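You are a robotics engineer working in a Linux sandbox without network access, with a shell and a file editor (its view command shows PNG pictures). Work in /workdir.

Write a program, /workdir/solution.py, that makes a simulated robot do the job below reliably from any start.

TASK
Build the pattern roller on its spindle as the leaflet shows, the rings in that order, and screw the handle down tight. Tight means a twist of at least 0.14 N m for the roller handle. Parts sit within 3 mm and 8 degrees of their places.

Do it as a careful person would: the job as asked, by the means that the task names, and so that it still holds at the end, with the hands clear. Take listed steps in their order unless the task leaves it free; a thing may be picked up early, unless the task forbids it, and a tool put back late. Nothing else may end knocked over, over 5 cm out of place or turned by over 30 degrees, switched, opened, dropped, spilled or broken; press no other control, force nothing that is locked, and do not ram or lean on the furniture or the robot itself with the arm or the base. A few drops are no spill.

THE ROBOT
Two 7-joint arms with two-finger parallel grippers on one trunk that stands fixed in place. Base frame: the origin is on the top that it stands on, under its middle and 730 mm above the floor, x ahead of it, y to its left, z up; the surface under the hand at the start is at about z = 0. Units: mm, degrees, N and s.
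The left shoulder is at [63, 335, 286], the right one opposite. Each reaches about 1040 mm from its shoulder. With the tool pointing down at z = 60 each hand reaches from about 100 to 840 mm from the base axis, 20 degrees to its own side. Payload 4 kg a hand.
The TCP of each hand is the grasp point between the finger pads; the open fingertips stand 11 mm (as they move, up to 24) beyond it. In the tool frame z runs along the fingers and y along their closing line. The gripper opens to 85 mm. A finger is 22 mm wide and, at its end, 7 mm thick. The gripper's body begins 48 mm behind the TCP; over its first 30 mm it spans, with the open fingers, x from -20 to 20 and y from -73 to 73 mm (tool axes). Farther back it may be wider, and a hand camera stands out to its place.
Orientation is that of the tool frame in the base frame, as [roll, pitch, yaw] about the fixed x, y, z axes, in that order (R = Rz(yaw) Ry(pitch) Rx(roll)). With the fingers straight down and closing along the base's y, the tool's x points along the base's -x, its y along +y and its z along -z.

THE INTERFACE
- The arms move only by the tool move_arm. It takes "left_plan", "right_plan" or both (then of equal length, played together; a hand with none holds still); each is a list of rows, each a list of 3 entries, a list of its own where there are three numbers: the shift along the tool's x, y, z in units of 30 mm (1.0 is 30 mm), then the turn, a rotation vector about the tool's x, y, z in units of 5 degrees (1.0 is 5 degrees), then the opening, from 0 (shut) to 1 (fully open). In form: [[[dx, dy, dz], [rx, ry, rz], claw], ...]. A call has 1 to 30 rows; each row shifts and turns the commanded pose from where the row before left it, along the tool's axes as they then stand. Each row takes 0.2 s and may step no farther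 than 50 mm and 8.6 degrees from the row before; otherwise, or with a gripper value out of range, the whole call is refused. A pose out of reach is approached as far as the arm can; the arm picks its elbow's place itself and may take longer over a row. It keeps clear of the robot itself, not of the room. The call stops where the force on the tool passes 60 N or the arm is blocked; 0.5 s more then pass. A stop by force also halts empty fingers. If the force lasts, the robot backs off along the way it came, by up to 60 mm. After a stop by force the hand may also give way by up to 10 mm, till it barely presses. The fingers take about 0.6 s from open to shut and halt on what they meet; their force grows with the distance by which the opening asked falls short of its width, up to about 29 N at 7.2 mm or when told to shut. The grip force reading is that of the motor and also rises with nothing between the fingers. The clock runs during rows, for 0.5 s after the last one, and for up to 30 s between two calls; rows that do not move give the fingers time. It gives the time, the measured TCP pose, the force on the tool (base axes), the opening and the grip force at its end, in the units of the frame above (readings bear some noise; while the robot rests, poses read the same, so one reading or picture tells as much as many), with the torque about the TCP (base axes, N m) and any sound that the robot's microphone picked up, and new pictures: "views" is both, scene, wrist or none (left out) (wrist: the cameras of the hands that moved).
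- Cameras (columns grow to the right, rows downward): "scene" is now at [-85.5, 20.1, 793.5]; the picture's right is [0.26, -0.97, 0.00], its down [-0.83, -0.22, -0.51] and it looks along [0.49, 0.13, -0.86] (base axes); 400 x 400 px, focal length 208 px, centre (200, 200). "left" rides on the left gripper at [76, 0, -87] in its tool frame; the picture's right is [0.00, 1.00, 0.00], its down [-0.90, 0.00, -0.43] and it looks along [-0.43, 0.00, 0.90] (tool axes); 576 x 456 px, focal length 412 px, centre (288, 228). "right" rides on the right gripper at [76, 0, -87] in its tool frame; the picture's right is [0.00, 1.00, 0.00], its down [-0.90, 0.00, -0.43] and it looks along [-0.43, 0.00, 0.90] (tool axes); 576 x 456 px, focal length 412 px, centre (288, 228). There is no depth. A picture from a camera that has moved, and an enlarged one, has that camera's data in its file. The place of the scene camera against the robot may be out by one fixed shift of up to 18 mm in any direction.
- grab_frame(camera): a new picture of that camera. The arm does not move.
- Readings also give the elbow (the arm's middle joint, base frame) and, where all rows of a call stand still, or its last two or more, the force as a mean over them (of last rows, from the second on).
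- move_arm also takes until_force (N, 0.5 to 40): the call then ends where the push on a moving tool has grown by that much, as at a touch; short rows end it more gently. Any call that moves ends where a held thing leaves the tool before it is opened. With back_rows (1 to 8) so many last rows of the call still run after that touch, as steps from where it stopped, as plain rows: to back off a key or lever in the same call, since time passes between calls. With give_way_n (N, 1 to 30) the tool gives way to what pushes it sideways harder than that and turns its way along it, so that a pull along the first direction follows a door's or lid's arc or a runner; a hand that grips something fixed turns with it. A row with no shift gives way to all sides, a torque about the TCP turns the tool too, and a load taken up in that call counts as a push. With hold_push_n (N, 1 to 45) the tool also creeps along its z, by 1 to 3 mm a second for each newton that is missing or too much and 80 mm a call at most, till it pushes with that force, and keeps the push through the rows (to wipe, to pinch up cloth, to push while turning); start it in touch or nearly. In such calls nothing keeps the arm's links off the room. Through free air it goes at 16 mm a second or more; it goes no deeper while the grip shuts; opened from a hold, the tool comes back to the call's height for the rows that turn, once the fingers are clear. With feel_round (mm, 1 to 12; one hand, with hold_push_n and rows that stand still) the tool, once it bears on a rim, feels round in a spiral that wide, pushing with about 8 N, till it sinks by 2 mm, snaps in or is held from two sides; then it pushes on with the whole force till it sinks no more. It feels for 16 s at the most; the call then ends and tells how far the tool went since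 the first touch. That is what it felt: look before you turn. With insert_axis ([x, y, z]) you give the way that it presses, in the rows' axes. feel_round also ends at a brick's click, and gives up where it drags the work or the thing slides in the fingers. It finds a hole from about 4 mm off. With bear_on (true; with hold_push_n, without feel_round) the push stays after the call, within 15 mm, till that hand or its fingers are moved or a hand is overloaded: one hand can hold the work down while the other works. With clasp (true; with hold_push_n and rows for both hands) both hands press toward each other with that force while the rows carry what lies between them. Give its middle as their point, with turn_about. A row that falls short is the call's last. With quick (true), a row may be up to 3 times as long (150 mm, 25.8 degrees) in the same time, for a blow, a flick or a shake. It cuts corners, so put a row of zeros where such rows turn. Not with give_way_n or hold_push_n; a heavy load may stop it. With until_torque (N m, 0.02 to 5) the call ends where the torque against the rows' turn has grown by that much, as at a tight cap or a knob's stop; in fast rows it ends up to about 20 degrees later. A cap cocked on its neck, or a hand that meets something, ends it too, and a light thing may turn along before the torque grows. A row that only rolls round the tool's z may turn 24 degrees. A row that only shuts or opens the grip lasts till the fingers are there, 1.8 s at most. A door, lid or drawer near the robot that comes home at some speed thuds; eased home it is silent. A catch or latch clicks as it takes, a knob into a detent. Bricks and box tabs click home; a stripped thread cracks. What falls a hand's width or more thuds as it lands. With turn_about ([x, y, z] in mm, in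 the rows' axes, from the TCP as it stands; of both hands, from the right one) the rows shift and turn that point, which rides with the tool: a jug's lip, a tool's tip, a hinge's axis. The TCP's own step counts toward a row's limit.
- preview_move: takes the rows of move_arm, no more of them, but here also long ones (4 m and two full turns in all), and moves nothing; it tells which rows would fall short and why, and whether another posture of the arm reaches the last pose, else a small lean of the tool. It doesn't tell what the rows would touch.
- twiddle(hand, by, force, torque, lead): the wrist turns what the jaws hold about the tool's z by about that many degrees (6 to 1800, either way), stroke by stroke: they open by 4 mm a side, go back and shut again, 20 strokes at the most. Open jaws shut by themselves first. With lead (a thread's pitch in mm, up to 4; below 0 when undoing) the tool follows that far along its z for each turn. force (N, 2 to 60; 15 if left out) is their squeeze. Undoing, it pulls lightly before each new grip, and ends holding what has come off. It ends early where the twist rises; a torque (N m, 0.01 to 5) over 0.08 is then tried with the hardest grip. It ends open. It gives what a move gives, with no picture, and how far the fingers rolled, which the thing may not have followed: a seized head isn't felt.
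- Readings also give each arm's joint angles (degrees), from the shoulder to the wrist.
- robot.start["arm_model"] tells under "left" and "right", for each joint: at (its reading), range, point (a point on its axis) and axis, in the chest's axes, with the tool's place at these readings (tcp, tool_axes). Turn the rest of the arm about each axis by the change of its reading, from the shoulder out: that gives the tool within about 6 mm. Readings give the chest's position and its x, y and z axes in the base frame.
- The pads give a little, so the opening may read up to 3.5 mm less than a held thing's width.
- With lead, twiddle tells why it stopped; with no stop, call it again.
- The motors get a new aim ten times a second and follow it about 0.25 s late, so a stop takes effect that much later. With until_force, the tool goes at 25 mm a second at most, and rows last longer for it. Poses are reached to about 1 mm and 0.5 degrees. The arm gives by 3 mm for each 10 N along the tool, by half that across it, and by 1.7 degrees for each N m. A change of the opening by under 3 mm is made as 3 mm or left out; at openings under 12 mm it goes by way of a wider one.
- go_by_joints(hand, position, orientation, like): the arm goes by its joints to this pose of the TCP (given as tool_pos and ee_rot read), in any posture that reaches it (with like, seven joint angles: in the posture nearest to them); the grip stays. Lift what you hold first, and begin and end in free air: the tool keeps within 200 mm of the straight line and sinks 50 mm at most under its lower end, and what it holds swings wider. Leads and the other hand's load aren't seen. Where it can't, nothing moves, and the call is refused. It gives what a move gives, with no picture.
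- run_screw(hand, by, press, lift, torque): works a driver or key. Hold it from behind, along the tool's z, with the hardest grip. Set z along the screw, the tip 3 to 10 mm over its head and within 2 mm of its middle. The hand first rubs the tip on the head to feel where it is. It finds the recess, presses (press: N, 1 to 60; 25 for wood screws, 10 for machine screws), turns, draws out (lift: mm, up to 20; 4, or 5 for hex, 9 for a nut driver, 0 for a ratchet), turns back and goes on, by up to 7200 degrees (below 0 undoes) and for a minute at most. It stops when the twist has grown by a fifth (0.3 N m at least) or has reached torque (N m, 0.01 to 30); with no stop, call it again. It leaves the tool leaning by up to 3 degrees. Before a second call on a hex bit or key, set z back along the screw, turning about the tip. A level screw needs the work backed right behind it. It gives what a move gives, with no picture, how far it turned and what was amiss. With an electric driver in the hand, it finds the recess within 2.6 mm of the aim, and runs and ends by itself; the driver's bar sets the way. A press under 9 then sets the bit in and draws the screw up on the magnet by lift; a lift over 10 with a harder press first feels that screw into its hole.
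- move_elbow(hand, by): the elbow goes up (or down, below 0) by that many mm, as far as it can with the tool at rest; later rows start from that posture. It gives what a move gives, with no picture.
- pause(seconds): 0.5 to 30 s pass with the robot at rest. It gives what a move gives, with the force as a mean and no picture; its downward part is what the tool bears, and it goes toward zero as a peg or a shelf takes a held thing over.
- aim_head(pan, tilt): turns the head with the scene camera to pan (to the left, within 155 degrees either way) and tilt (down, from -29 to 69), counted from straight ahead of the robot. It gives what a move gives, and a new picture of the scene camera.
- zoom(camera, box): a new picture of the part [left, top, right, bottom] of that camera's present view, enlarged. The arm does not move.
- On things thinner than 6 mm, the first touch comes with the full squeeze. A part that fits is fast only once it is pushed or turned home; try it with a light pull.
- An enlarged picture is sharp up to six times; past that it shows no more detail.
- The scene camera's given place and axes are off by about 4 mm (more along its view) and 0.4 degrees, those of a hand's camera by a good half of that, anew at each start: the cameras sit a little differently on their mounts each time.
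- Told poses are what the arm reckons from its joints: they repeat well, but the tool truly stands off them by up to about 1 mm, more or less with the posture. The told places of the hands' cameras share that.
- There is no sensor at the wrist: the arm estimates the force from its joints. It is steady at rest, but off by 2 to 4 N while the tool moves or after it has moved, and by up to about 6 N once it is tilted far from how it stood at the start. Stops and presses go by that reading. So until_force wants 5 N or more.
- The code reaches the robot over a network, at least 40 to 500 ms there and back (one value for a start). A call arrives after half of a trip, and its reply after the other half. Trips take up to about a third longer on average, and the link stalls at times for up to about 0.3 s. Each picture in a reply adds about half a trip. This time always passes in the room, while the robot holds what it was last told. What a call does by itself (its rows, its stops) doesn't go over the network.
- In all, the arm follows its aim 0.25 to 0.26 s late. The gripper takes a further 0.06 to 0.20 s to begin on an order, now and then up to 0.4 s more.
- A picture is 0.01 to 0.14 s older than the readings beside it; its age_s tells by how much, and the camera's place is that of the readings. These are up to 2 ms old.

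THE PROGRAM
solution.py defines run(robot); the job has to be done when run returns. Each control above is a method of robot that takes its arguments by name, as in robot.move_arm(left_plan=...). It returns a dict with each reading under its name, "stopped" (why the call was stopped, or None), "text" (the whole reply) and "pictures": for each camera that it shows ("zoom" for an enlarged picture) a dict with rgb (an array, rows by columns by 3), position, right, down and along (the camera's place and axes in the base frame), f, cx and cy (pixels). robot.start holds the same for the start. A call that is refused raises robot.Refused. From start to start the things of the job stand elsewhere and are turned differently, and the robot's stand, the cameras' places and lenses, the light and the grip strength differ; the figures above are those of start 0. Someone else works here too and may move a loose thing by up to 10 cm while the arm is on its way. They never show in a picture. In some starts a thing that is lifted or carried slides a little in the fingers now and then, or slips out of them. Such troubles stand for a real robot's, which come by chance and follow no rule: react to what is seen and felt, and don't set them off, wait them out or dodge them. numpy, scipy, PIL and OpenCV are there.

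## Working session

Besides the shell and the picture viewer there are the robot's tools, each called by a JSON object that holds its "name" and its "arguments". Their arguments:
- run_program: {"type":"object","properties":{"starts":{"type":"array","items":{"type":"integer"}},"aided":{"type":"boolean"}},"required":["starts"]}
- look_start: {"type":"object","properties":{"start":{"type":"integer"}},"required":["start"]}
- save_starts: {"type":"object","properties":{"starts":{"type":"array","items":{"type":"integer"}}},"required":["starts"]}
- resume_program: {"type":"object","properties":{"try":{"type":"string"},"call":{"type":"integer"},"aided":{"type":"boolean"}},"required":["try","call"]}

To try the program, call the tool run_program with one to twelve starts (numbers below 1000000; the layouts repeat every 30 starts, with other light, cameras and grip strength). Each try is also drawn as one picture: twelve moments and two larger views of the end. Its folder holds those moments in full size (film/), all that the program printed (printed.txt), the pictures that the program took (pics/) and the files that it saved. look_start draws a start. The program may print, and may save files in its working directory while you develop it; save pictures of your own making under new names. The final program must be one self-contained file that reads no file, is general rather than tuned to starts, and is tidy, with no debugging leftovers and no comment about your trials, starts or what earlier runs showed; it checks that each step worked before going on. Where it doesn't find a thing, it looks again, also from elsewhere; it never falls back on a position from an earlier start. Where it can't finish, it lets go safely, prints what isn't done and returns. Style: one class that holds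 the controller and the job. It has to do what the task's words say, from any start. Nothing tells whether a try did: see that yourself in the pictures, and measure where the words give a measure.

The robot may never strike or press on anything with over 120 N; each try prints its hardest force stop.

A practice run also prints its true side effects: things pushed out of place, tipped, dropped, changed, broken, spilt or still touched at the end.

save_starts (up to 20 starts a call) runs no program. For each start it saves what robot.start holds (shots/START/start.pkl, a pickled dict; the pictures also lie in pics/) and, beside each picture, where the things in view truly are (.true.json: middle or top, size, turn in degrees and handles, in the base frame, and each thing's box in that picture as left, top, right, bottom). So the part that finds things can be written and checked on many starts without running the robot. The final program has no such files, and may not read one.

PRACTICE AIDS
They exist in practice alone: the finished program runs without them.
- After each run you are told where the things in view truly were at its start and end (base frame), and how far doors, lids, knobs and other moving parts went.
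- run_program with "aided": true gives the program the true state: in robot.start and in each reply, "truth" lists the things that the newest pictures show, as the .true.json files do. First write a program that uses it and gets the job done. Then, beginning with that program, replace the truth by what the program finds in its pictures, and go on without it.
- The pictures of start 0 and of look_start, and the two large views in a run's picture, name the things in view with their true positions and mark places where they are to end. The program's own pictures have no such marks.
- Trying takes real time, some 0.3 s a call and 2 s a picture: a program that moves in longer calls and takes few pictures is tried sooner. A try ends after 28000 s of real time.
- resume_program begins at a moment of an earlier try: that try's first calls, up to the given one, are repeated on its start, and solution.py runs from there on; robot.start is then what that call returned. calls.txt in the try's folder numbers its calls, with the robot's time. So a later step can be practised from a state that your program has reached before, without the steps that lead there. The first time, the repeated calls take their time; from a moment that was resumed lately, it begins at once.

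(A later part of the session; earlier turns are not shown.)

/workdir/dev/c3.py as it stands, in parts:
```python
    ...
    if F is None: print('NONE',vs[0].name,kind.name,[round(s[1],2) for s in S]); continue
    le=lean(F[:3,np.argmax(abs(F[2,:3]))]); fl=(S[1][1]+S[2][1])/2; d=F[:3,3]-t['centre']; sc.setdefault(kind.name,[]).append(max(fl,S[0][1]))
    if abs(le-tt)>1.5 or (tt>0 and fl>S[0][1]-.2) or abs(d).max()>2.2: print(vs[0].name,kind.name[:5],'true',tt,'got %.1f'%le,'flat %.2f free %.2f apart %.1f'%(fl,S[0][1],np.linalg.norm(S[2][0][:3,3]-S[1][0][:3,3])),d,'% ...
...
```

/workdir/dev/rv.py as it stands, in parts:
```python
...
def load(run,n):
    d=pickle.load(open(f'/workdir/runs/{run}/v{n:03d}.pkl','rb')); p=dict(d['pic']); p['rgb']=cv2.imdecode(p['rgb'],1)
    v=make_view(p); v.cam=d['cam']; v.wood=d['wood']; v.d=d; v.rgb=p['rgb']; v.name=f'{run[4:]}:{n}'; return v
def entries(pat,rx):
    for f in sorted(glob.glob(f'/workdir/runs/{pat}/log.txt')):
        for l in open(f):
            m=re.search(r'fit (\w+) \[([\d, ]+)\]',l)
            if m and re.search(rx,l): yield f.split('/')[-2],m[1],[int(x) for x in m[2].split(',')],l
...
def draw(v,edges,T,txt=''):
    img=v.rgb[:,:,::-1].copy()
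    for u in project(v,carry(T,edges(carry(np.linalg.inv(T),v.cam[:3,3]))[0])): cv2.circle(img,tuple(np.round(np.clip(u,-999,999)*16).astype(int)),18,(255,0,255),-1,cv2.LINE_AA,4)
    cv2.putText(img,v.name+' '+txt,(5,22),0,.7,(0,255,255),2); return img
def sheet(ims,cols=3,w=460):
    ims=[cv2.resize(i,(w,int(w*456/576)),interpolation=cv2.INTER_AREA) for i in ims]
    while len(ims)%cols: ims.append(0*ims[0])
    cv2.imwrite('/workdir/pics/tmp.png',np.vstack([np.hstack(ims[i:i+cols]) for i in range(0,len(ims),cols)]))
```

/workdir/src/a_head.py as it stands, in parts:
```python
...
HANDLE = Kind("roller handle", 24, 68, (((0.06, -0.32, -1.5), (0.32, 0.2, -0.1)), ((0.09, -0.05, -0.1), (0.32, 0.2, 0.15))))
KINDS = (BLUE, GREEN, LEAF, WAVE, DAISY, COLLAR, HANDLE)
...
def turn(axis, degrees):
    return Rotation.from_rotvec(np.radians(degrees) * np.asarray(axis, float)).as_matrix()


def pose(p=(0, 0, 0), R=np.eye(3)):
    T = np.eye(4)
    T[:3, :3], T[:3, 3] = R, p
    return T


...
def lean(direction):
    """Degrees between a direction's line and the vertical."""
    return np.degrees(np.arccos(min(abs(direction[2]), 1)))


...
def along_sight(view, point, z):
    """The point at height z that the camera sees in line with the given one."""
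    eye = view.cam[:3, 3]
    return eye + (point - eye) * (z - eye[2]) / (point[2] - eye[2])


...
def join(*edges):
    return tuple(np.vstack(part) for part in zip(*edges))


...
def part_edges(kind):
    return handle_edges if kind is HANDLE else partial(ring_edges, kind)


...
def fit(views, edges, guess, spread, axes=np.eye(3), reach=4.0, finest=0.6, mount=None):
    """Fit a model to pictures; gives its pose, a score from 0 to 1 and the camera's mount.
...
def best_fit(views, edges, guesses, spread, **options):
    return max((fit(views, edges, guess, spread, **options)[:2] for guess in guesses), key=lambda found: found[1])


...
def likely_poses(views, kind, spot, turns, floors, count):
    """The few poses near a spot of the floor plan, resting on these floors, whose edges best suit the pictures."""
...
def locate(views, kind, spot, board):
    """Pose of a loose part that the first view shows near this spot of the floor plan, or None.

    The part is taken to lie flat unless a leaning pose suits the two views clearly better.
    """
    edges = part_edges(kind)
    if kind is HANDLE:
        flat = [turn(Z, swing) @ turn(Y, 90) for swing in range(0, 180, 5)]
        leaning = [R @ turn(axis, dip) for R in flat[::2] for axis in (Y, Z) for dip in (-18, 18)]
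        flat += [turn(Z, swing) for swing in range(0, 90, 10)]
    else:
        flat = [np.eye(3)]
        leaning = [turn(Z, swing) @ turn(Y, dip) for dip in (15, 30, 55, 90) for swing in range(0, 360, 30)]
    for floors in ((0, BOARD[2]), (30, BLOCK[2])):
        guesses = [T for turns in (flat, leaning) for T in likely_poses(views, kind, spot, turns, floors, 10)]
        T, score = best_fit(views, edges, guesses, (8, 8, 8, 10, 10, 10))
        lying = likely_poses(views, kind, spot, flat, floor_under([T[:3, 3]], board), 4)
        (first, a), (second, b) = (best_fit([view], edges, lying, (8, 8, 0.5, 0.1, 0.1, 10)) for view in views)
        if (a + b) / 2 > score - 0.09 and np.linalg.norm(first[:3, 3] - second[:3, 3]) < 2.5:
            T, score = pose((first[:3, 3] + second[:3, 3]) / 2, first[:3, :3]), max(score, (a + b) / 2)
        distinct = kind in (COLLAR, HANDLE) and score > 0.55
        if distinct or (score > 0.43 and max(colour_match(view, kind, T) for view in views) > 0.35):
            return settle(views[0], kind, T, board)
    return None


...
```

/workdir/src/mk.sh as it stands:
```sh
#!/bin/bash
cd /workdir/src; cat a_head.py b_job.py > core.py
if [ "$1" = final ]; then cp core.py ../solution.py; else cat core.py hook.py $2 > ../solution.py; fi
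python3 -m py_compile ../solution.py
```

```bash
cd /workdir/dev; cat > c7.py <<'E'
from rv import *
rng=np.random.default_rng(0); ims=[]
for run,tag,ns,l in entries(sys.argv[1],'fit locate'):
    if len(ns)<2: continue
    vs=[load(run,n) for n in ns]; T=vs[0].d['T']
    t=min(vs[0].d['truth'],key=lambda t:np.linalg.norm(T[:3,3]-t['centre'])); kind=[k for k in KINDS if k.name==t['name']][0]
    if kind is HANDLE or min(t['tilt'],180-t['tilt'])<3: continue
    spot=along_sight(vs[0],np.array(t['centre']),22)[:2]+rng.uniform(-14,14,2)
    leaning = [turn(Z, swing) @ turn(Y, dip) for dip in (15, 30, 55, 90) for swing in range(0, 360, 30)]
    g=likely_poses(vs,kind,spot,leaning,(0,12),30)
    r=[fit(vs,part_edges(kind),x,(8,8,8,10,10,10)) for x in g]
    print(vs[0].name,kind.name,t['tilt'],l.split('truth')[0][8:]); print('  ',' '.join('%d>%.0f:%.2f'%(round(lean(x[:3,2])),lean(y[0][:3,2]),y[1]) for x,y in zip(g,r)))
    if vs[0].name in('start62:14','start67:14'):
        for TT in (max(r[:10],key=lambda y:y[1])[0],T):
            for v in vs: ims.append(draw(v,part_edges(kind),TT))
sheet(ims,4,380)
E
python3 c7.py '021*'
```

```text
start62:14 blue guide ring 22  fit locate [14, 15] 0.72 [354.4  348.99  15.98] lean 21.5 
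   15>10:0.66 15>10:0.65 15>10:0.66 15>9:0.65 15>10:0.63 15>9:0.66 30>11:0.66 15>9:0.64 30>11:0.66 30>10:0.63 15>10:0.66 15>9:0.66 15>9:0.66 15>9:0.64 15>9:0.65 15>10:0.62 15>10:0.66 15>10:0.66 15>9:0.65 15>10:0.66 15>8:0.65 15>9:0.64 15>9:0.64 15>8:0.65 30>11:0.66 15>8:0.64 15>9:0.63 30>10:0.66 15>8:0.64 30>9:0.66
start67:14 blue guide ring 24  fit locate [14, 15] 0.68 [ 201.12 -144.24   16.82] lean 23.1 
   15>10:0.64 30>11:0.64 15>11:0.64 15>10:0.64 15>10:0.64 15>10:0.64 15>10:0.64 30>11:0.64 15>9:0.64 30>11:0.64 15>11:0.64 15>10:0.64 15>10:0.64 15>10:0.64 15>9:0.64 15>10:0.64 15>10:0.64 15>10:0.64 15>10:0.64 15>8:0.64 15>9:0.64 30>11:0.63 30>10:0.64 15>9:0.64 15>8:0.64 15>8:0.64 15>9:0.64 15>8:0.64 30>11:0.63 30>11:0.64
start71:21 leaf pattern ring 25  fit locate [21, 22] 0.65 [491.72 130.35  17.65] lean 23.4 
   15>17:0.61 15>13:0.57 15>16:0.61 15>13:0.55 15>15:0.60 30>24:0.65 15>16:0.60 15>12:0.55 15>15:0.60 30>24:0.65 15>16:0.60 15>16:0.60 15>13:0.56 15>13:0.56 15>12:0.54 15>13:0.56 30>13:0.56 30>23:0.65 15>12:0.55 15>13:0.56 15>12:0.55 15>11:0.53 15>11:0.53 15>11:0.53 30>11:0.45 15>6:0.46 30>10:0.46 30>21:0.61 30>10:0.46 30>7:0.45
start72:14 blue guide ring 21  fit locate [14, 15] 0.65 [ 199.21 -231.06   16.16] lean 20.9 
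   15>12:0.57 15>12:0.56 15>12:0.56 15>12:0.56 15>19:0.60 15>12:0.57 15>12:0.56 15>12:0.56 15>12:0.56 30>21:0.65 15>12:0.56 15>12:0.56 30>21:0.65 30>12:0.57 30>12:0.56 15>12:0.56 15>21:0.65 15>11:0.57 15>11:0.55 15>12:0.56 15>11:0.56 15>12:0.56 15>21:0.64 15>11:0.56 30>12:0.56 15>11:0.56 15>12:0.56 15>12:0.57 30>21:0.65 15>11:0.56
start72:49 daisy pattern ring 27  fit locate [49, 50] 0.70 [ 322.76 -250.25   18.  ] lean 25.9 
   30>26:0.70 15>26:0.70 15>26:0.70 15>26:0.70 15>26:0.70 15>26:0.70 15>26:0.70 15>26:0.70 30>26:0.70 15>23:0.55 15>26:0.70 30>26:0.70 15>16:0.48 15>26:0.67 15>26:0.67 15>26:0.70 30>24:0.58 15>14:0.47 15>26:0.68 30>26:0.70 30>26:0.70 30>26:0.70 30>16:0.46 30>15:0.44 15>26:0.70 30>23:0.54 30>25:0.61 15>26:0.70 15>23:0.57 15>26:0.70
start74:77 brass collar 30  fit locate [77, 78] 0.83 [491.98 124.57  15.06] lean 30.6 
   30>30:0.83 15>30:0.83 15>25:0.56 30>31:0.83 15>30:0.83 15>18:0.50 15>14:0.50 15>30:0.83 15>24:0.54 15>30:0.83 30>30:0.83 30>31:0.83 15>10:0.48 15>10:0.48 15>18:0.52 30>30:0.83 15>16:0.51 15>9:0.48 15>8:0.48 30>9:0.51 15>9:0.48 15>30:0.80 30>31:0.83 15>10:0.48 15>10:0.48 15>9:0.48 30>31:0.83 30>19:0.50 15>12:0.48 15>7:0.49
start80:49 daisy pattern ring 24  fit locate [49, 50] 0.67 [ 143.5  -109.3    17.74] lean 22.9 
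   15>23:0.67 15>23:0.67 15>23:0.67 15>23:0.67 15>23:0.67 15>19:0.57 30>23:0.67 15>23:0.67 15>17:0.52 30>23:0.67 15>16:0.52 15>23:0.67 15>12:0.51 15>23:0.67 15>13:0.50 30>23:0.67 30>23:0.67 15>23:0.67 30>23:0.67 15>23:0.67 30>23:0.67 30>23:0.67 15>14:0.50 30>20:0.57 15>11:0.50 30>11:0.50 15>23:0.67 30>11:0.48 15>22:0.62 15>23:0.67
start80:70 brass collar 35  fit locate [70, 71] 0.76 [ 439.39 -155.32   16.11] lean 35.6 
   30>36:0.76 15>7:0.54 15>7:0.54 30>35:0.76 15>8:0.53 15>9:0.54 15>9:0.54 15>9:0.53 30>36:0.76 15>9:0.53 30>9:0.55 30>18:0.49 15>7:0.53 30>13:0.54 30>20:0.49 15>7:0.54 55>36:0.76 15>8:0.54 30>15:0.54 30>17:0.49 30>16:0.52 30>13:0.47 15>8:0.54 30>17:0.52 55>47:0.43 15>7:0.53 15>7:0.55 15>8:0.53 55>36:0.74 90>90:0.40
start81:26 leaf pattern ring 25  fit locate [26, 27] 0.72 [195.64  39.08  18.04] lean 24.5 
   15>15:0.55 15>15:0.57 15>15:0.57 15>16:0.57 15>16:0.57 15>16:0.57 15>10:0.50 15>8:0.51 30>24:0.72 15>15:0.56 15>15:0.57 15>13:0.51 30>24:0.72 15>7:0.51 15>15:0.57 30>17:0.60 15>11:0.50 30>8:0.52 15>14:0.55 30>24:0.72 15>7:0.51 15>7:0.52 15>13:0.54 30>8:0.52 15>7:0.51 30>21:0.45 15>14:0.57 15>7:0.51 30>18:0.51 30>22:0.66
start81:61 wave pattern ring 23  fit locate [61, 62] 0.71 [192.74 267.09  17.01] lean 22.4 
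   15>16:0.57 15>19:0.62 15>14:0.55 30>22:0.71 15>17:0.58 15>21:0.66 15>21:0.65 15>10:0.50 15>22:0.69 15>19:0.61 15>16:0.56 30>20:0.63 15>16:0.57 15>10:0.51 15>14:0.56 15>7:0.52 15>7:0.52 30>15:0.55 30>22:0.71 15>7:0.52 15>16:0.56 15>14:0.56 15>12:0.55 15>10:0.53 30>7:0.52 15>17:0.57 15>7:0.52 30>4:0.47 30>7:0.52 30>22:0.71
start82:14 blue guide ring 22  fit locate [14, 15] 0.72 [ 225.23 -149.95   18.03] lean 21.4 
   15>10:0.68 15>10:0.68 15>11:0.68 30>21:0.72 15>10:0.69 15>10:0.69 15>21:0.71 15>10:0.69 15>10:0.68 15>10:0.69 15>21:0.72 15>10:0.69 15>10:0.69 15>10:0.68 30>21:0.71 15>10:0.69 15>10:0.69 15>10:0.69 15>10:0.68 30>21:0.72 15>10:0.69 15>10:0.69 30>21:0.72 15>10:0.69 15>10:0.68 30>11:0.68 30>21:0.72 15>10:0.69 30>21:0.71 30>21:0.71
start82:42 leaf pattern ring 22  fit locate [42, 43] 0.71 [199.16 304.91  17.15] lean 20.1 
   15>20:0.70 15>17:0.64 15>18:0.64 15>16:0.63 15>19:0.68 15>16:0.62 30>21:0.73 15>17:0.64 15>19:0.67 15>17:0.64 15>15:0.60 15>19:0.67 15>18:0.65 30>21:0.73 30>21:0.73 15>19:0.67 30>21:0.73 30>15:0.60 15>17:0.62 15>19:0.66 15>15:0.60 15>15:0.61 30>17:0.56 15>15:0.60 15>15:0.62 15>17:0.63 30>12:0.61 30>13:0.60 30>20:0.71 30>12:0.49
start82:49 daisy pattern ring 27  fit locate [49, 50] 0.66 [198.   -62.8   19.85] lean 27.5 
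   15>21:0.54 15>21:0.53 15>22:0.54 30>28:0.66 15>20:0.52 15>19:0.52 15>21:0.54 15>22:0.54 15>18:0.50 30>28:0.66 15>23:0.54 15>23:0.54 30>28:0.66 15>20:0.53 15>19:0.52 15>14:0.47 15>21:0.54 30>28:0.66 15>20:0.53 30>28:0.66 30>18:0.45 30>28:0.66 15>12:0.46 15>20:0.53 30>21:0.52 15>4:0.41 30>21:0.54 30>15:0.43 15>20:0.53 15>12:0.47
start82:56 wave pattern ring 24  fit locate [56, 57] 0.74 [ 349.55 -154.38   18.62] lean 22.7 
   15>20:0.68 15>20:0.67 15>19:0.66 15>19:0.65 15>20:0.67 15>20:0.68 15>19:0.64 15>18:0.63 15>20:0.66 15>20:0.66 15>19:0.64 15>19:0.63 30>23:0.74 30>23:0.73 30>23:0.74 15>20:0.67 15>17:0.60 15>20:0.67 15>18:0.61 30>23:0.74 30>21:0.68 30>19:0.63 30>20:0.68 15>18:0.62 15>19:0.64 30>20:0.66 15>18:0.62 15>19:0.65 15>18:0.62 15>19:0.64
start83:42 leaf pattern ring 31  fit locate [42, 43] 0.56 [167.73 298.1   18.31] lean 33.6 
   15>11:0.37 30>34:0.56 15>12:0.37 15>13:0.37 15>16:0.35 15>16:0.37 15>9:0.38 15>16:0.36 30>27:0.48 15>16:0.37 30>29:0.50 90>87:0.31 90>87:0.31 15>13:0.37 90>85:0.36 90>85:0.36 15>16:0.35 15>5:0.39 15>13:0.37 30>25:0.46 15>11:0.37 55>56:0.29 55>52:0.24 30>16:0.40 55>54:0.22 30>10:0.37 15>16:0.35 15>11:0.38 30>26:0.46 30>12:0.41
start83:63 blue guide ring 19  fit locate [63, 64] 0.75 [ 209.54 -154.56   14.88] lean 17.1 
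   15>17:0.75 15>17:0.73 15>17:0.75 15>14:0.66 15>17:0.75 15>12:0.65 15>17:0.75 30>17:0.75 15>11:0.65 30>17:0.75 30>17:0.75 15>17:0.75 15>16:0.67 15>15:0.68 15>17:0.75 15>10:0.65 15>12:0.65 15>16:0.69 15>17:0.75 15>17:0.75 30>16:0.69 15>17:0.75 15>10:0.65 15>10:0.64 15>11:0.65 15>10:0.65 15>11:0.65 15>10:0.65 30>12:0.65 30>17:0.75
start84:56 wave pattern ring 26  fit locate [56, 57] 0.67 [ 360.7  -202.72   17.35] lean 25.0 
   15>25:0.67 15>25:0.67 15>25:0.67 15>22:0.58 30>25:0.67 15>17:0.51 30>25:0.67 15>22:0.57 15>16:0.51 15>17:0.51 15>16:0.51 15>19:0.52 15>15:0.46 15>18:0.49 15>17:0.52 15>19:0.53 30>25:0.67 30>24:0.61 15>15:0.46 30>17:0.45 15>15:0.51 15>15:0.47 15>16:0.51 30>17:0.46 30>16:0.48 30>25:0.67 15>14:0.48 30>18:0.51 15>16:0.52 15>14:0.48
start84:70 brass collar 30  fit locate [70, 71] 0.79 [490.23  48.47  13.57] lean 30.0 
   15>30:0.79 30>30:0.79 15>30:0.79 15>30:0.78 15>30:0.79 30>30:0.79 15>30:0.79 15>26:0.58 30>30:0.79 15>30:0.71 15>30:0.78 15>21:0.53 30>30:0.79 15>30:0.79 15>30:0.71 15>30:0.79 30>30:0.79 15>30:0.79 15>21:0.52 15>24:0.55 15>30:0.79 15>15:0.46 30>15:0.48 30>15:0.48 15>30:0.78 15>13:0.45 15>12:0.45 15>17:0.48 30>15:0.48 30>30:0.79
```

View /workdir/pics/tmp.png

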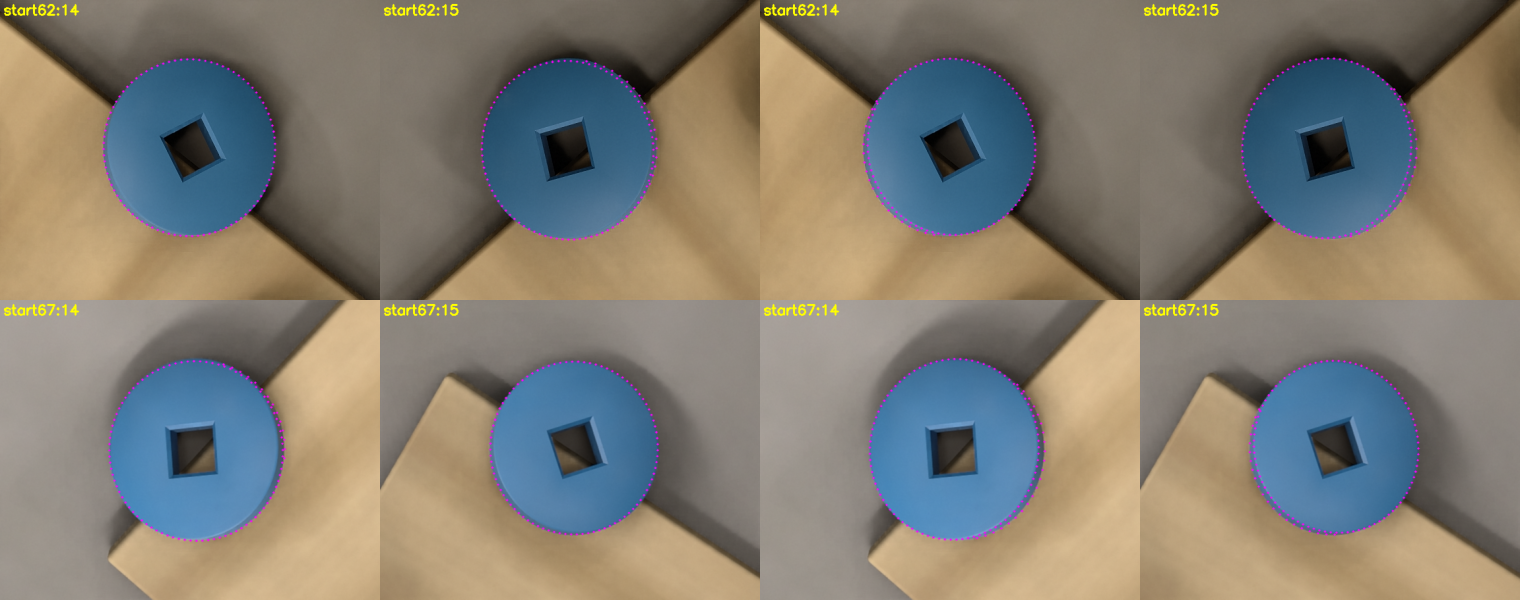

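```bash
cd /workdir && python3 - <<'E'
s=open('src/a_head.py').read()
old='''        T, score = best_fit(views, edges, guesses, (8, 8, 8, 10, 10, 10))
'''
new='''        T, _ = best_fit(views, edges, guesses, (8, 8, 8, 10, 10, 10))
        tipped = [pose(T[:3, 3], turn(X, a) @ turn(Y, b) @ T[:3, :3]) for a, b in product(range(-12, 13, 6), repeat=2)]
        T, score = best_fit(views, edges, tipped, (8, 8, 8, 10, 10, 10), reach=1.5)
'''
assert old in s
s=s.replace(old,new).replace("for dip in (15, 30, 55, 90)","for dip in (20, 35, 60, 90)")
open('src/a_head.py','w').write(s)
E
src/mk.sh dev; cd dev; sed -i 's/S\[0\]\[1\]/S[-3][1]/g; s/S\[1\]\[1\]+S\[2\]\[1\]/S[-1][1]+S[-2][1]/; s/S\[2\]\[0\]/S[-1][0]/; s/S\[1\]\[0\]/S[-2][0]/' c3.py; (python3 c3.py '021*' 1 > /tmp/o1 &  python3 c3.py '021*' 0 > /tmp/o0; wait); cat /tmp/o0 /tmp/o1
```

```text
start72:42 leaf  true 0 got 0.0 flat 0.74 free 0.67 apart 0.6 [ 0.33  2.34 -0.5 ] 1.2s
start74:49 daisy true 0 got 3.0 flat 0.36 free 0.62 apart 2.6 [-1.32  0.88 -0.39] 1.4s
start83:42 leaf  true 31 got 33.5 flat 0.34 free 0.57 apart 2.9 [-0.24 -0.76  0.94] 1.2s
start83:63 blue  true 19 got 17.2 flat 0.36 free 0.75 apart 1.1 [-0.56 -0.27 -0.69] 1.2s
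start83:77 rolle true 19 got 19.2 flat 0.51 free 0.64 apart 4.7 [ 0.2  -1.42 -0.37] 4.3s
114 1.6814271755385817 4.695868968963623
{'blue guide ring': array([0.65, 0.68, 0.69]), 'leaf pattern ring': array([0.57, 0.66, 0.7 ]), 'daisy pattern ring': array([0.62, 0.62, 0.63]), 'wave pattern ring': array([0.65, 0.67, 0.7 ]), 'brass collar': array([0.74, 0.74, 0.75]), 'roller handle': array([0.62, 0.62, 0.63])}
start67:69 blue  true 0 got 2.0 flat 0.66 free 0.75 apart 0.5 [ 0.83 -0.06  1.  ] 1.3s
start72:42 leaf  true 0 got 0.0 flat 0.74 free 0.67 apart 0.6 [ 0.33  2.34 -0.5 ] 1.3s
start74:49 daisy true 0 got 3.0 flat 0.37 free 0.62 apart 2.3 [-1.32  0.88 -0.39] 1.3s
start83:42 leaf  true 31 got 33.6 flat 0.36 free 0.57 apart 3.2 [-0.24 -0.76  0.94] 1.3s
start83:63 blue  true 19 got 17.2 flat 0.36 free 0.75 apart 1.2 [-0.56 -0.27 -0.69] 1.2s
start83:77 rolle true 19 got 19.3 flat 0.51 free 0.64 apart 3.3 [ 0.2  -1.41 -0.35] 4.1s
114 1.6745624835031074 4.721945285797119
{'blue guide ring': array([0.65, 0.69, 0.69]), 'leaf pattern ring': array([0.57, 0.66, 0.7 ]), 'daisy pattern ring': array([0.62, 0.62, 0.63]), 'wave pattern ring': array([0.65, 0.67, 0.7 ]), 'brass collar': array([0.74, 0.74, 0.75]), 'roller handle': array([0.62, 0.62, 0.63])}
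```

```bash
cd /workdir && src/mk.sh dev && python3 -m pyflakes src/core.py 2>/dev/null; awk 'length>120' src/core.py | wc -l
```

```text
13
```

{"name": "run_program", "arguments": {"starts": [90,91,93,95,96,98,99,105,106,107,100,92], "aided": true}}

```text
start 90: the program ran to its end; ended at 797 s after 468 calls; force stops 0; side effects: none; picture: runs/023_start90/film.png
truly, at the start (base frame, mm): blue guide ring middle [226.0, -126.0, 17.0], turned 21.0 degrees; leaf pattern ring middle [196.0, 258.0, 17.0], turned 123.0 degrees; daisy pattern ring middle [254.0, 98.0, 20.0], turned 54.0 degrees; wave pattern ring middle [278.0, 284.0, 20.0], turned 46.0 degrees; leaf pattern ring middle [354.0, -56.0, 20.0], turned 32.0 degrees; daisy pattern ring middle [314.0, 180.0, 20.0], turned -122.0 degrees; wave pattern ring middle [443.0, 51.0, 20.0], turned -166.0 degrees; blue guide ring middle [395.0, 367.0, 5.0], turned -179.0 degrees; brass collar middle [438.0, 118.0, 17.0], turned 30.0 degrees; roller handle middle [512.0, -25.0, 12.0], turned -16.0 degrees; green guide ring middle [433.0, -105.0, 17.0], turned -90.0 degrees; roller spindle middle [343.0, 75.0, 121.0], turned -90.0 degrees; pattern roller ware board middle [343.0, 75.0, 34.0], turned -90.0 degrees; green guide ring middle [433.0, 255.0, 17.0], turned -90.0 degrees; pattern roller leaflet middle [610.0, 285.0, 133.0], turned -88.0 degrees
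truly, at the end (base frame, mm): blue guide ring middle [343.0, 75.0, 96.0], turned 180.0 degrees; leaf pattern ring middle [343.0, 76.0, 153.0], turned 89.0 degrees; daisy pattern ring middle [343.0, 75.0, 123.0], turned -91.0 degrees; wave pattern ring middle [343.0, 76.0, 183.0], turned -1.0 degrees; leaf pattern ring middle [344.0, 76.0, 108.0], turned 179.0 degrees; daisy pattern ring middle [343.0, 75.0, 168.0], turned -180.0 degrees; wave pattern ring middle [343.0, 76.0, 138.0], turned -91.0 degrees; blue guide ring middle [343.0, 75.0, 196.0], turned 89.0 degrees; brass collar middle [343.0, 76.0, 206.0], turned -61.0 degrees; roller handle middle [343.0, 76.0, 245.0], turned -154.0 degrees
The roller is built and its handle is tight.

start 91: the program ran to its end; ended at 789 s after 478 calls; force stops 0; side effects: none; picture: runs/023_start91/film.png
truly, at the start (base frame, mm): blue guide ring middle [200.0, -152.0, 16.0], turned -44.0 degrees; leaf pattern ring middle [194.0, -42.0, 16.0], turned 177.0 degrees; daisy pattern ring middle [324.0, -122.0, 20.0], turned -70.0 degrees; wave pattern ring middle [231.0, 145.0, 20.0], turned 135.0 degrees; daisy pattern ring middle [341.0, 39.0, 20.0], turned 97.0 degrees; wave pattern ring middle [487.0, -131.0, 18.0], turned 86.0 degrees; blue guide ring middle [396.0, 286.0, 5.0], turned 23.0 degrees; brass collar middle [275.0, -199.0, 17.0], turned -102.0 degrees; roller handle middle [456.0, -74.0, 24.0], turned 7.0 degrees; roller spindle middle [343.0, -25.0, 121.0], turned -90.0 degrees; pattern roller leaflet middle [620.0, 221.0, 133.0], turned -89.0 degrees; green guide ring middle [433.0, 155.0, 17.0], turned -90.0 degrees; green guide ring middle [433.0, -205.0, 17.0],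 turned -90.0 degrees; pattern roller ware board middle [343.0, -25.0, 34.0], turned -90.0 degrees; stout former middle [428.0, -703.0, 21.0], turned -90.0 degrees; former rest middle [428.0, -720.0, 6.0], turned -90.0 degrees
truly, at the end (base frame, mm): blue guide ring middle [343.0, -25.0, 96.0], turned -91.0 degrees; leaf pattern ring middle [343.0, -25.0, 153.0], turned 177.0 degrees; daisy pattern ring middle [343.0, -25.0, 123.0], turned -2.0 degrees; wave pattern ring middle [343.0, -25.0, 183.0], turned -6.0 degrees; leaf pattern ring middle [344.0, -25.0, 108.0], turned 87.0 degrees; daisy pattern ring middle [343.0, -25.0, 168.0], turned 85.0 degrees; wave pattern ring middle [343.0, -25.0, 138.0], turned 87.0 degrees; blue guide ring middle [343.0, -25.0, 196.0], turned -96.0 degrees; brass collar middle [343.0, -25.0, 206.0], turned -91.0 degrees; roller handle middle [343.0, -25.0, 245.0], turned -79.0 degrees
The roller is built and its handle is tight.

start 93: the program ran to its end; ended at 845 s after 451 calls; force stops 0; side effects: none; picture: runs/023_start93/film.png
truly, at the start (base frame, mm): blue guide ring middle [296.0, -288.0, 17.0], turned 175.0 degrees; leaf pattern ring middle [195.0, 136.0, 16.0], turned 54.0 degrees; daisy pattern ring middle [254.0, -139.0, 20.0], turned 113.0 degrees; wave pattern ring middle [199.0, 37.0, 18.0], turned -40.0 degrees; daisy pattern ring middle [327.0, 33.0, 20.0], turned -109.0 degrees; wave pattern ring middle [227.0, -45.0, 20.0], turned -9.0 degrees; blue guide ring middle [343.0, 105.0, 17.0], turned -90.0 degrees; brass collar middle [402.0, 21.0, 17.0], turned -164.0 degrees; roller handle middle [371.0, -259.0, 24.0], turned 168.0 degrees; pattern roller leaflet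 middle [603.0, 132.0, 133.0], turned -91.0 degrees; roller spindle middle [343.0, -75.0, 121.0], turned -90.0 degrees; green guide ring middle [433.0, 105.0, 17.0], turned -90.0 degrees; pattern roller ware board middle [343.0, -75.0, 34.0], turned -90.0 degrees; green guide ring middle [433.0, -255.0, 17.0], turned -90.0 degrees; stout former middle [428.0, -753.0, 21.0], turned -90.0 degrees
truly, at the end (base frame, mm): blue guide ring middle [343.0, -75.0, 196.0], turned -96.0 degrees; leaf pattern ring middle [343.0, -75.0, 153.0], turned -95.0 degrees; daisy pattern ring middle [343.0, -75.0, 168.0], turned -5.0 degrees; wave pattern ring middle [343.0, -75.0, 183.0], turned 175.0 degrees; leaf pattern ring middle [343.0, -75.0, 108.0], turned -94.0 degrees; daisy pattern ring middle [343.0, -75.0, 123.0], turned 175.0 degrees; wave pattern ring middle [343.0, -75.0, 138.0], turned -95.0 degrees; blue guide ring middle [343.0, -75.0, 96.0], turned -91.0 degrees; brass collar middle [344.0, -75.0, 206.0], turned 170.0 degrees; roller handle middle [343.0, -75.0, 245.0], turned 170.0 degrees
The roller is built and its handle is tight.

start 95: the program ran to its end; ended at 765 s after 468 calls; force stops 0; side effects: none; picture: runs/023_start95/film.png
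truly, at the start (base frame, mm): blue guide ring middle [275.0, -48.0, 17.0], turned 4.0 degrees; leaf pattern ring middle [196.0, 207.0, 17.0], turned -56.0 degrees; daisy pattern ring middle [275.0, 208.0, 20.0], turned 84.0 degrees; wave pattern ring middle [349.0, 103.0, 20.0], turned -166.0 degrees; leaf pattern ring middle [253.0, 33.0, 20.0], turned 23.0 degrees; daisy pattern ring middle [423.0, 51.0, 20.0], turned 94.0 degrees; wave pattern ring middle [310.0, -164.0, 20.0], turned -34.0 degrees; blue guide ring middle [363.0, 223.0, 17.0], turned -91.0 degrees; brass collar middle [220.0, 95.0, 17.0], turned 176.0 degrees; roller handle middle [437.0, -13.0, 24.0], turned 115.0 degrees; roller spindle middle [343.0, 25.0, 121.0], turned -90.0 degrees; green guide ring middle [433.0, -155.0, 17.0], turned -90.0 degrees; pattern roller ware board middle [343.0, 25.0, 34.0], turned -90.0 degrees; green guide ring middle [433.0, 205.0, 17.0], turned -90.0 degrees
truly, at the end (base frame, mm): blue guide ring middle [343.0, 26.0, 96.0], turned -91.0 degrees; leaf pattern ring middle [343.0, 25.0, 153.0], turned 178.0 degrees; daisy pattern ring middle [344.0, 26.0, 168.0], turned -2.0 degrees; wave pattern ring middle [343.0, 25.0, 138.0], turned 179.0 degrees; leaf pattern ring middle [344.0, 25.0, 108.0], turned -92.0 degrees; daisy pattern ring middle [344.0, 25.0, 123.0], turned 87.0 degrees; wave pattern ring middle [344.0, 26.0, 183.0], turned 88.0 degrees; blue guide ring middle [343.0, 26.0, 196.0], turned 176.0 degrees; brass collar middle [343.0, 26.0, 206.0], turned -179.0 degrees; roller handle middle [343.0, 25.0, 245.0], turned -77.0 degrees
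setting the handle on: it is not in the fingers
The roller is built and its handle is tight.

start 96: the program ran to its end; ended at 985 s after 512 calls; force stops 0; side effects: none; picture: runs/023_start96/film.png
truly, at the start (base frame, mm): blue guide ring middle [468.0, -10.0, 17.0], turned 106.0 degrees; leaf pattern ring middle [235.0, 254.0, 16.0], turned 103.0 degrees; daisy pattern ring middle [235.0, -181.0, 20.0], turned -1.0 degrees; wave pattern ring middle [227.0, 0.0, 20.0], turned 80.0 degrees; leaf pattern ring middle [197.0, -98.0, 17.0], turned 167.0 degrees; daisy pattern ring middle [474.0, 65.0, 20.0], turned 102.0 degrees; wave pattern ring middle [272.0, -92.0, 20.0], turned 135.0 degrees; blue guide ring middle [343.0, 205.0, 17.0], turned -90.0 degrees; brass collar middle [233.0, 60.0, 17.0], turned -103.0 degrees; roller handle middle [340.0, 121.0, 24.0], turned -151.0 degrees; roller spindle middle [343.0, 25.0, 121.0], turned -90.0 degrees; pattern roller ware board middle [343.0, 25.0, 34.0], turned -90.0 degrees; green guide ring middle [433.0, 205.0, 17.0], turned -90.0 degrees; green guide ring middle [433.0, -155.0, 17.0], turned -90.0 degrees
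truly, at the end (base frame, mm): blue guide ring middle [343.0, 26.0, 96.0], turned 178.0 degrees; leaf pattern ring middle [343.0, 25.0, 153.0], turned 88.0 degrees; daisy pattern ring middle [343.0, 25.0, 168.0], turned 87.0 degrees; wave pattern ring middle [343.0, 25.0, 138.0], turned 178.0 degrees; leaf pattern ring middle [343.0, 25.0, 108.0], turned 88.0 degrees; daisy pattern ring middle [343.0, 25.0, 123.0], turned 88.0 degrees; wave pattern ring middle [343.0, 25.0, 183.0], turned -93.0 degrees; blue guide ring middle [343.0, 25.0, 196.0], turned 176.0 degrees; brass collar middle [343.0, 25.0, 206.0], turned -88.0 degrees; roller handle middle [343.0, 25.0, 245.0], turned -68.0 degrees
daisy pattern ring: it is not in the fingers
wave pattern ring: the left arm stopped: stopped in row 1 (left hand): the held thing left the tool; the commanded pose is now the measured one
The roller is built and its handle is tight.

start 98: the program ran to its end; ended at 857 s after 440 calls; force stops 0; side effects: none; picture: runs/023_start98/film.png
truly, at the start (base frame, mm): blue guide ring middle [204.0, -239.0, 16.0], turned -112.0 degrees; leaf pattern ring middle [222.0, 194.0, 20.0], turned 163.0 degrees; daisy pattern ring middle [215.0, -87.0, 20.0], turned -178.0 degrees; wave pattern ring middle [231.0, 14.0, 20.0], turned 88.0 degrees; leaf pattern ring middle [492.0, -107.0, 16.0], turned 117.0 degrees; daisy pattern ring middle [326.0, 43.0, 20.0], turned -176.0 degrees; wave pattern ring middle [321.0, -175.0, 20.0], turned 113.0 degrees; blue guide ring middle [332.0, 109.0, 17.0], turned 92.0 degrees; brass collar middle [225.0, 108.0, 17.0], turned 167.0 degrees; roller handle middle [468.0, -21.0, 24.0], turned 108.0 degrees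; roller spindle middle [343.0, -25.0, 121.0], turned -90.0 degrees; green guide ring middle [433.0, -205.0, 17.0], turned -90.0 degrees; green guide ring middle [433.0, 155.0, 17.0], turned -90.0 degrees; pattern roller ware board middle [343.0, -25.0, 34.0], turned -90.0 degrees
truly, at the end (base frame, mm): blue guide ring middle [343.0, -25.0, 196.0], turned -94.0 degrees; leaf pattern ring middle [343.0, -25.0, 153.0], turned 88.0 degrees; daisy pattern ring middle [343.0, -25.0, 168.0], turned 86.0 degrees; wave pattern ring middle [343.0, -25.0, 138.0], turned -4.0 degrees; leaf pattern ring middle [343.0, -25.0, 108.0], turned 179.0 degrees; daisy pattern ring middle [343.0, -25.0, 123.0], turned 177.0 degrees; wave pattern ring middle [343.0, -25.0, 183.0], turned -94.0 degrees; blue guide ring middle [343.0, -25.0, 96.0], turned 87.0 degrees; brass collar middle [343.0, -24.0, 206.0], turned 171.0 degrees; roller handle middle [343.0, -25.0, 245.0], turned -83.0 degrees
The roller is built and its handle is tight.

start 99: the program ran to its end; ended at 818 s after 443 calls; force stops 0; side effects: none; picture: runs/023_start99/film.png
truly, at the start (base frame, mm): blue guide ring middle [145.0, -191.0, 14.0], turned 116.0 degrees; leaf pattern ring middle [174.0, 252.0, 17.0], turned 85.0 degrees; daisy pattern ring middle [430.0, 25.0, 20.0], turned -85.0 degrees; wave pattern ring middle [364.0, 50.0, 20.0], turned 10.0 degrees; leaf pattern ring middle [234.0, -81.0, 20.0], turned -76.0 degrees; daisy pattern ring middle [219.0, 4.0, 20.0], turned 47.0 degrees; wave pattern ring middle [313.0, -177.0, 20.0], turned 96.0 degrees; blue guide ring middle [305.0, 160.0, 17.0], turned 81.0 degrees; brass collar middle [420.0, 117.0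, 17.0], turned 171.0 degrees; roller handle middle [157.0, -11.0, 24.0], turned 171.0 degrees; roller spindle middle [293.0, 25.0, 121.0], turned -90.0 degrees; green guide ring middle [383.0, -155.0, 17.0], turned -90.0 degrees; pattern roller leaflet middle [568.0, 316.0, 133.0], turned -91.0 degrees; green guide ring middle [383.0, 205.0, 17.0], turned -90.0 degrees; pattern roller ware board middle [293.0, 25.0, 34.0], turned -90.0 degrees
truly, at the end (base frame, mm): blue guide ring middle [293.0, 25.0, 196.0], turned 86.0 degrees; leaf pattern ring middle [293.0, 25.0, 153.0], turned 86.0 degrees; daisy pattern ring middle [293.0, 25.0, 168.0], turned -94.0 degrees; wave pattern ring middle [293.0, 25.0, 138.0], turned -4.0 degrees; leaf pattern ring middle [293.0, 25.0, 108.0], turned -3.0 degrees; daisy pattern ring middle [293.0, 25.0, 123.0], turned -94.0 degrees; wave pattern ring middle [293.0, 25.0, 183.0], turned 176.0 degrees; blue guide ring middle [293.0, 25.0, 96.0], turned 87.0 degrees; brass collar middle [293.0, 25.0, 206.0], turned 56.0 degrees; roller handle middle [293.0, 25.0, 245.0], turned -85.0 degrees
The roller is built and its handle is tight.

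start 105: the program ran to its end; ended at 817 s after 508 calls; force stops 0; side effects: none; picture: runs/023_start105/film.png
truly, at the start (base frame, mm): blue guide ring middle [239.0, -143.0, 17.0], turned 77.0 degrees; leaf pattern ring middle [243.0, 231.0, 20.0], turned -126.0 degrees; daisy pattern ring middle [199.0, -41.0, 18.0], turned -82.0 degrees; wave pattern ring middle [221.0, 149.0, 20.0], turned -142.0 degrees; leaf pattern ring middle [443.0, 20.0, 20.0], turned 133.0 degrees; daisy pattern ring middle [395.0, 122.0, 20.0], turned -110.0 degrees; wave pattern ring middle [353.0, -93.0, 20.0], turned -107.0 degrees; blue guide ring middle [343.0, 205.0, 17.0], turned -90.0 degrees; brass collar middle [482.0, 132.0, 17.0], turned -35.0 degrees; roller handle middle [221.0, 21.0, 24.0], turned 161.0 degrees; roller spindle middle [343.0, 25.0, 121.0], turned -90.0 degrees; green guide ring middle [433.0, -155.0, 17.0], turned -90.0 degrees; pattern roller ware board middle [343.0, 25.0, 34.0], turned -90.0 degrees; green guide ring middle [433.0, 205.0, 17.0], turned -90.0 degrees
truly, at the end (base frame, mm): blue guide ring middle [343.0, 25.0, 196.0], turned -96.0 degrees; leaf pattern ring middle [343.0, 25.0, 153.0], turned 176.0 degrees; daisy pattern ring middle [343.0, 25.0, 168.0], turned -96.0 degrees; wave pattern ring middle [343.0, 25.0, 183.0], turned 85.0 degrees; leaf pattern ring middle [343.0, 25.0, 108.0], turned 87.0 degrees; daisy pattern ring middle [343.0, 25.0, 123.0], turned 86.0 degrees; wave pattern ring middle [343.0, 25.0, 138.0], turned -93.0 degrees; blue guide ring middle [343.0, 25.0, 96.0], turned -93.0 degrees; brass collar middle [343.0, 25.0, 206.0], turned -100.0 degrees; roller handle middle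 [343.0, 25.0, 245.0], turned -80.0 degrees
blue guide ring: it is not in the fingers
blue guide ring: it is not in the fingers
The roller is built and its handle is tight.

start 106: the program ran to its end; ended at 818 s after 445 calls; force stops 0; side effects: none; picture: runs/023_start106/film.png
truly, at the start (base frame, mm): blue guide ring middle [166.0, -96.0, 17.0], turned -90.0 degrees; leaf pattern ring middle [395.0, 50.0, 20.0], turned 40.0 degrees; daisy pattern ring middle [143.0, 154.0, 16.0], turned 128.0 degrees; wave pattern ring middle [216.0, 56.0, 20.0], turned 124.0 degrees; leaf pattern ring middle [383.0, 173.0, 20.0], turned -87.0 degrees; daisy pattern ring middle [244.0, 226.0, 20.0], turned -37.0 degrees; wave pattern ring middle [308.0, -136.0, 20.0], turned 78.0 degrees; blue guide ring middle [390.0, 354.0, 5.0], turned 92.0 degrees; brass collar middle [160.0, 286.0, 17.0], turned -126.0 degrees; roller handle middle [399.0, 118.0, 24.0], turned -162.0 degrees; pattern roller leaflet middle [572.0, 401.0, 133.0], turned -92.0 degrees; roller spindle middle [293.0, 75.0, 121.0], turned -90.0 degrees; green guide ring middle [383.0, -105.0, 17.0], turned -90.0 degrees; green guide ring middle [383.0, 255.0, 17.0], turned -90.0 degrees; pattern roller ware board middle [293.0, 75.0, 34.0], turned -90.0 degrees
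truly, at the end (base frame, mm): blue guide ring middle [294.0, 76.0, 96.0], turned -1.0 degrees; leaf pattern ring middle [293.0, 75.0, 108.0], turned 0.0 degrees; daisy pattern ring middle [293.0, 76.0, 168.0], turned 0.0 degrees; wave pattern ring middle [294.0, 75.0, 138.0], turned 0.0 degrees; leaf pattern ring middle [293.0, 76.0, 153.0], turned -90.0 degrees; daisy pattern ring middle [293.0, 75.0, 123.0], turned -90.0 degrees; wave pattern ring middle [293.0, 76.0, 183.0], turned 180.0 degrees; blue guide ring middle [294.0, 76.0, 196.0], turned -2.0 degrees; brass collar middle [293.0, 76.0, 206.0], turned -127.0 degrees; roller handle middle [294.0, 75.0, 245.0], turned -54.0 degrees; stout former middle [378.0, -603.0, 21.0], turned -90.0 degrees
The roller is built and its handle is tight.

start 107: the program ran to its end; ended at 382 s after 260 calls; force stops 0; side effects: none; picture: runs/023_start107/film.png
truly, at the start (base frame, mm): blue guide ring middle [218.0, -69.0, 17.0], turned -117.0 degrees; leaf pattern ring middle [478.0, 86.0, 20.0], turned -128.0 degrees; daisy pattern ring middle [285.0, 48.0, 20.0], turned -5.0 degrees; wave pattern ring middle [258.0, 331.0, 20.0], turned 131.0 degrees; leaf pattern ring middle [204.0, 149.0, 20.0], turned -147.0 degrees; daisy pattern ring middle [279.0, 225.0, 20.0], turned 24.0 degrees; wave pattern ring middle [358.0, -89.0, 20.0], turned -127.0 degrees; blue guide ring middle [343.0, 305.0, 17.0], turned -90.0 degrees; brass collar middle [407.0, 192.0, 17.0], turned -44.0 degrees; roller handle middle [480.0, 204.0, 24.0], turned -14.0 degrees; roller spindle middle [343.0, 125.0, 121.0], turned -90.0 degrees; green guide ring middle [433.0, -55.0, 17.0], turned -90.0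 degrees; green guide ring middle [433.0, 305.0, 17.0], turned -90.0 degrees; pattern roller ware board middle [343.0, 125.0, 34.0], turned -90.0 degrees; pattern roller leaflet middle [628.0, 395.0, 133.0], turned -90.0 degrees
truly, at the end (base frame, mm): blue guide ring middle [218.0, -69.0, 17.0], turned -117.0 degrees; leaf pattern ring middle [343.0, 125.0, 108.0], turned 179.0 degrees; daisy pattern ring middle [343.0, 125.0, 123.0], turned 90.0 degrees; wave pattern ring middle [258.0, 331.0, 20.0], turned 131.0 degrees; leaf pattern ring middle [343.0, 125.0, 153.0], turned -180.0 degrees; daisy pattern ring middle [343.0, 125.0, 168.0], turned -90.0 degrees; wave pattern ring middle [343.0, 125.0, 138.0], turned -90.0 degrees; blue guide ring middle [343.0, 125.0, 96.0], turned 179.0 degrees; brass collar middle [407.0, 192.0, 17.0], turned -44.0 degrees; roller handle middle [480.0, 204.0, 24.0], turned -14.0 degrees; black tray middle [238.0, -625.0, 15.0], turned -90.0 degrees; stout former middle [428.0, -553.0, 21.0], turned -90.0 degrees
wave pattern ring: it found no way there; nothing moved
wave pattern ring: it found no way there; nothing moved
wave pattern ring: it found no way there; nothing moved
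wave pattern ring: it found no way there; nothing moved
wave pattern ring: it found no way there; nothing moved
wave pattern ring: it found no way there; nothing moved
wave pattern ring: it found no way there; nothing moved
Not done: wave pattern ring, blue guide ring, brass collar, setting the handle on, tightening the handle, seeing the handle seated

start 100: the program ran to its end; ended at 926 s after 485 calls; force stops 0; side effects: none; picture: runs/023_start100/film.png
truly, at the start (base frame, mm): blue guide ring middle [273.0, -250.0, 15.0], turned 158.0 degrees; leaf pattern ring middle [238.0, 204.0, 16.0], turned 169.0 degrees; daisy pattern ring middle [489.0, -132.0, 17.0], turned -156.0 degrees; wave pattern ring middle [219.0, 83.0, 20.0], turned -7.0 degrees; leaf pattern ring middle [476.0, -21.0, 20.0], turned -32.0 degrees; daisy pattern ring middle [329.0, 60.0, 20.0], turned -166.0 degrees; wave pattern ring middle [274.0, -122.0, 20.0], turned 170.0 degrees; blue guide ring middle [434.0, 242.0, 5.0], turned 26.0 degrees; brass collar middle [339.0, -147.0, 17.0], turned 172.0 degrees; roller handle middle [269.0, -40.0, 24.0], turned 60.0 degrees; roller spindle middle [343.0, -25.0, 121.0], turned -90.0 degrees; green guide ring middle [433.0, -205.0, 17.0], turned -90.0 degrees; pattern roller ware board middle [343.0, -25.0, 34.0], turned -90.0 degrees; green guide ring middle [433.0, 155.0, 17.0], turned -90.0 degrees; pattern roller leaflet middle [614.0, 259.0, 133.0], turned -89.0 degrees
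truly, at the end (base frame, mm): blue guide ring middle [343.0, -25.0, 96.0], turned -2.0 degrees; leaf pattern ring middle [343.0, -25.0, 153.0], turned -3.0 degrees; daisy pattern ring middle [343.0, -25.0, 168.0], turned -95.0 degrees; wave pattern ring middle [343.0, -25.0, 183.0], turned -95.0 degrees; leaf pattern ring middle [343.0, -25.0, 108.0], turned -2.0 degrees; daisy pattern ring middle [343.0, -25.0, 123.0], turned 88.0 degrees; wave pattern ring middle [343.0, -25.0, 138.0], turned -93.0 degrees; blue guide ring middle [343.0, -25.0, 196.0], turned -96.0 degrees; brass collar middle [344.0, -25.0, 206.0], turned 177.0 degrees; roller handle middle [343.0, -25.0, 245.0], turned -67.0 degrees
daisy pattern ring: it is not in the fingers
The roller is built and its handle is tight.

start 92: the program ran to its end; ended at 879 s after 520 calls; force stops 0; side effects: none; picture: runs/023_start92/film.png
truly, at the start (base frame, mm): blue guide ring middle [225.0, -67.0, 17.0], turned 124.0 degrees; leaf pattern ring middle [254.0, 152.0, 20.0], turned -127.0 degrees; daisy pattern ring middle [371.0, 45.0, 20.0], turned 33.0 degrees; wave pattern ring middle [269.0, 286.0, 20.0], turned 63.0 degrees; leaf pattern ring middle [475.0, 94.0, 20.0], turned -60.0 degrees; daisy pattern ring middle [343.0, 222.0, 20.0], turned -90.0 degrees; wave pattern ring middle [229.0, 30.0, 20.0], turned -113.0 degrees; blue guide ring middle [353.0, 350.0, 15.0], turned -118.0 degrees; brass collar middle [402.0, 162.0, 17.0], turned 98.0 degrees; roller handle middle [452.0, 8.0, 24.0], turned 143.0 degrees; pattern roller leaflet middle [619.0, 393.0, 133.0], turned -87.0 degrees; green guide ring middle [433.0, 305.0, 17.0], turned -90.0 degrees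; roller spindle middle [343.0, 125.0, 121.0], turned -90.0 degrees; green guide ring middle [433.0, -55.0, 17.0], turned -90.0 degrees; pattern roller ware board middle [343.0, 125.0, 34.0], turned -90.0 degrees
truly, at the end (base frame, mm): blue guide ring middle [343.0, 125.0, 196.0], turned 173.0 degrees; leaf pattern ring middle [343.0, 125.0, 108.0], turned -4.0 degrees; daisy pattern ring middle [343.0, 125.0, 123.0], turned 86.0 degrees; wave pattern ring middle [343.0, 125.0, 183.0], turned -96.0 degrees; leaf pattern ring middle [343.0, 125.0, 153.0], turned -96.0 degrees; daisy pattern ring middle [343.0, 125.0, 168.0], turned 175.0 degrees; wave pattern ring middle [343.0, 125.0, 138.0], turned -6.0 degrees; blue guide ring middle [343.0, 125.0, 96.0], turned 179.0 degrees; brass collar middle [343.0, 125.0, 206.0], turned 38.0 degrees; roller handle middle [343.0, 125.0, 245.0], turned -81.0 degrees; black tray middle [238.0, -625.0, 15.0], turned -90.0 degrees; stout former middle [428.0, -553.0, 21.0], turned -90.0 degrees
The roller is built and its handle is tight.
```

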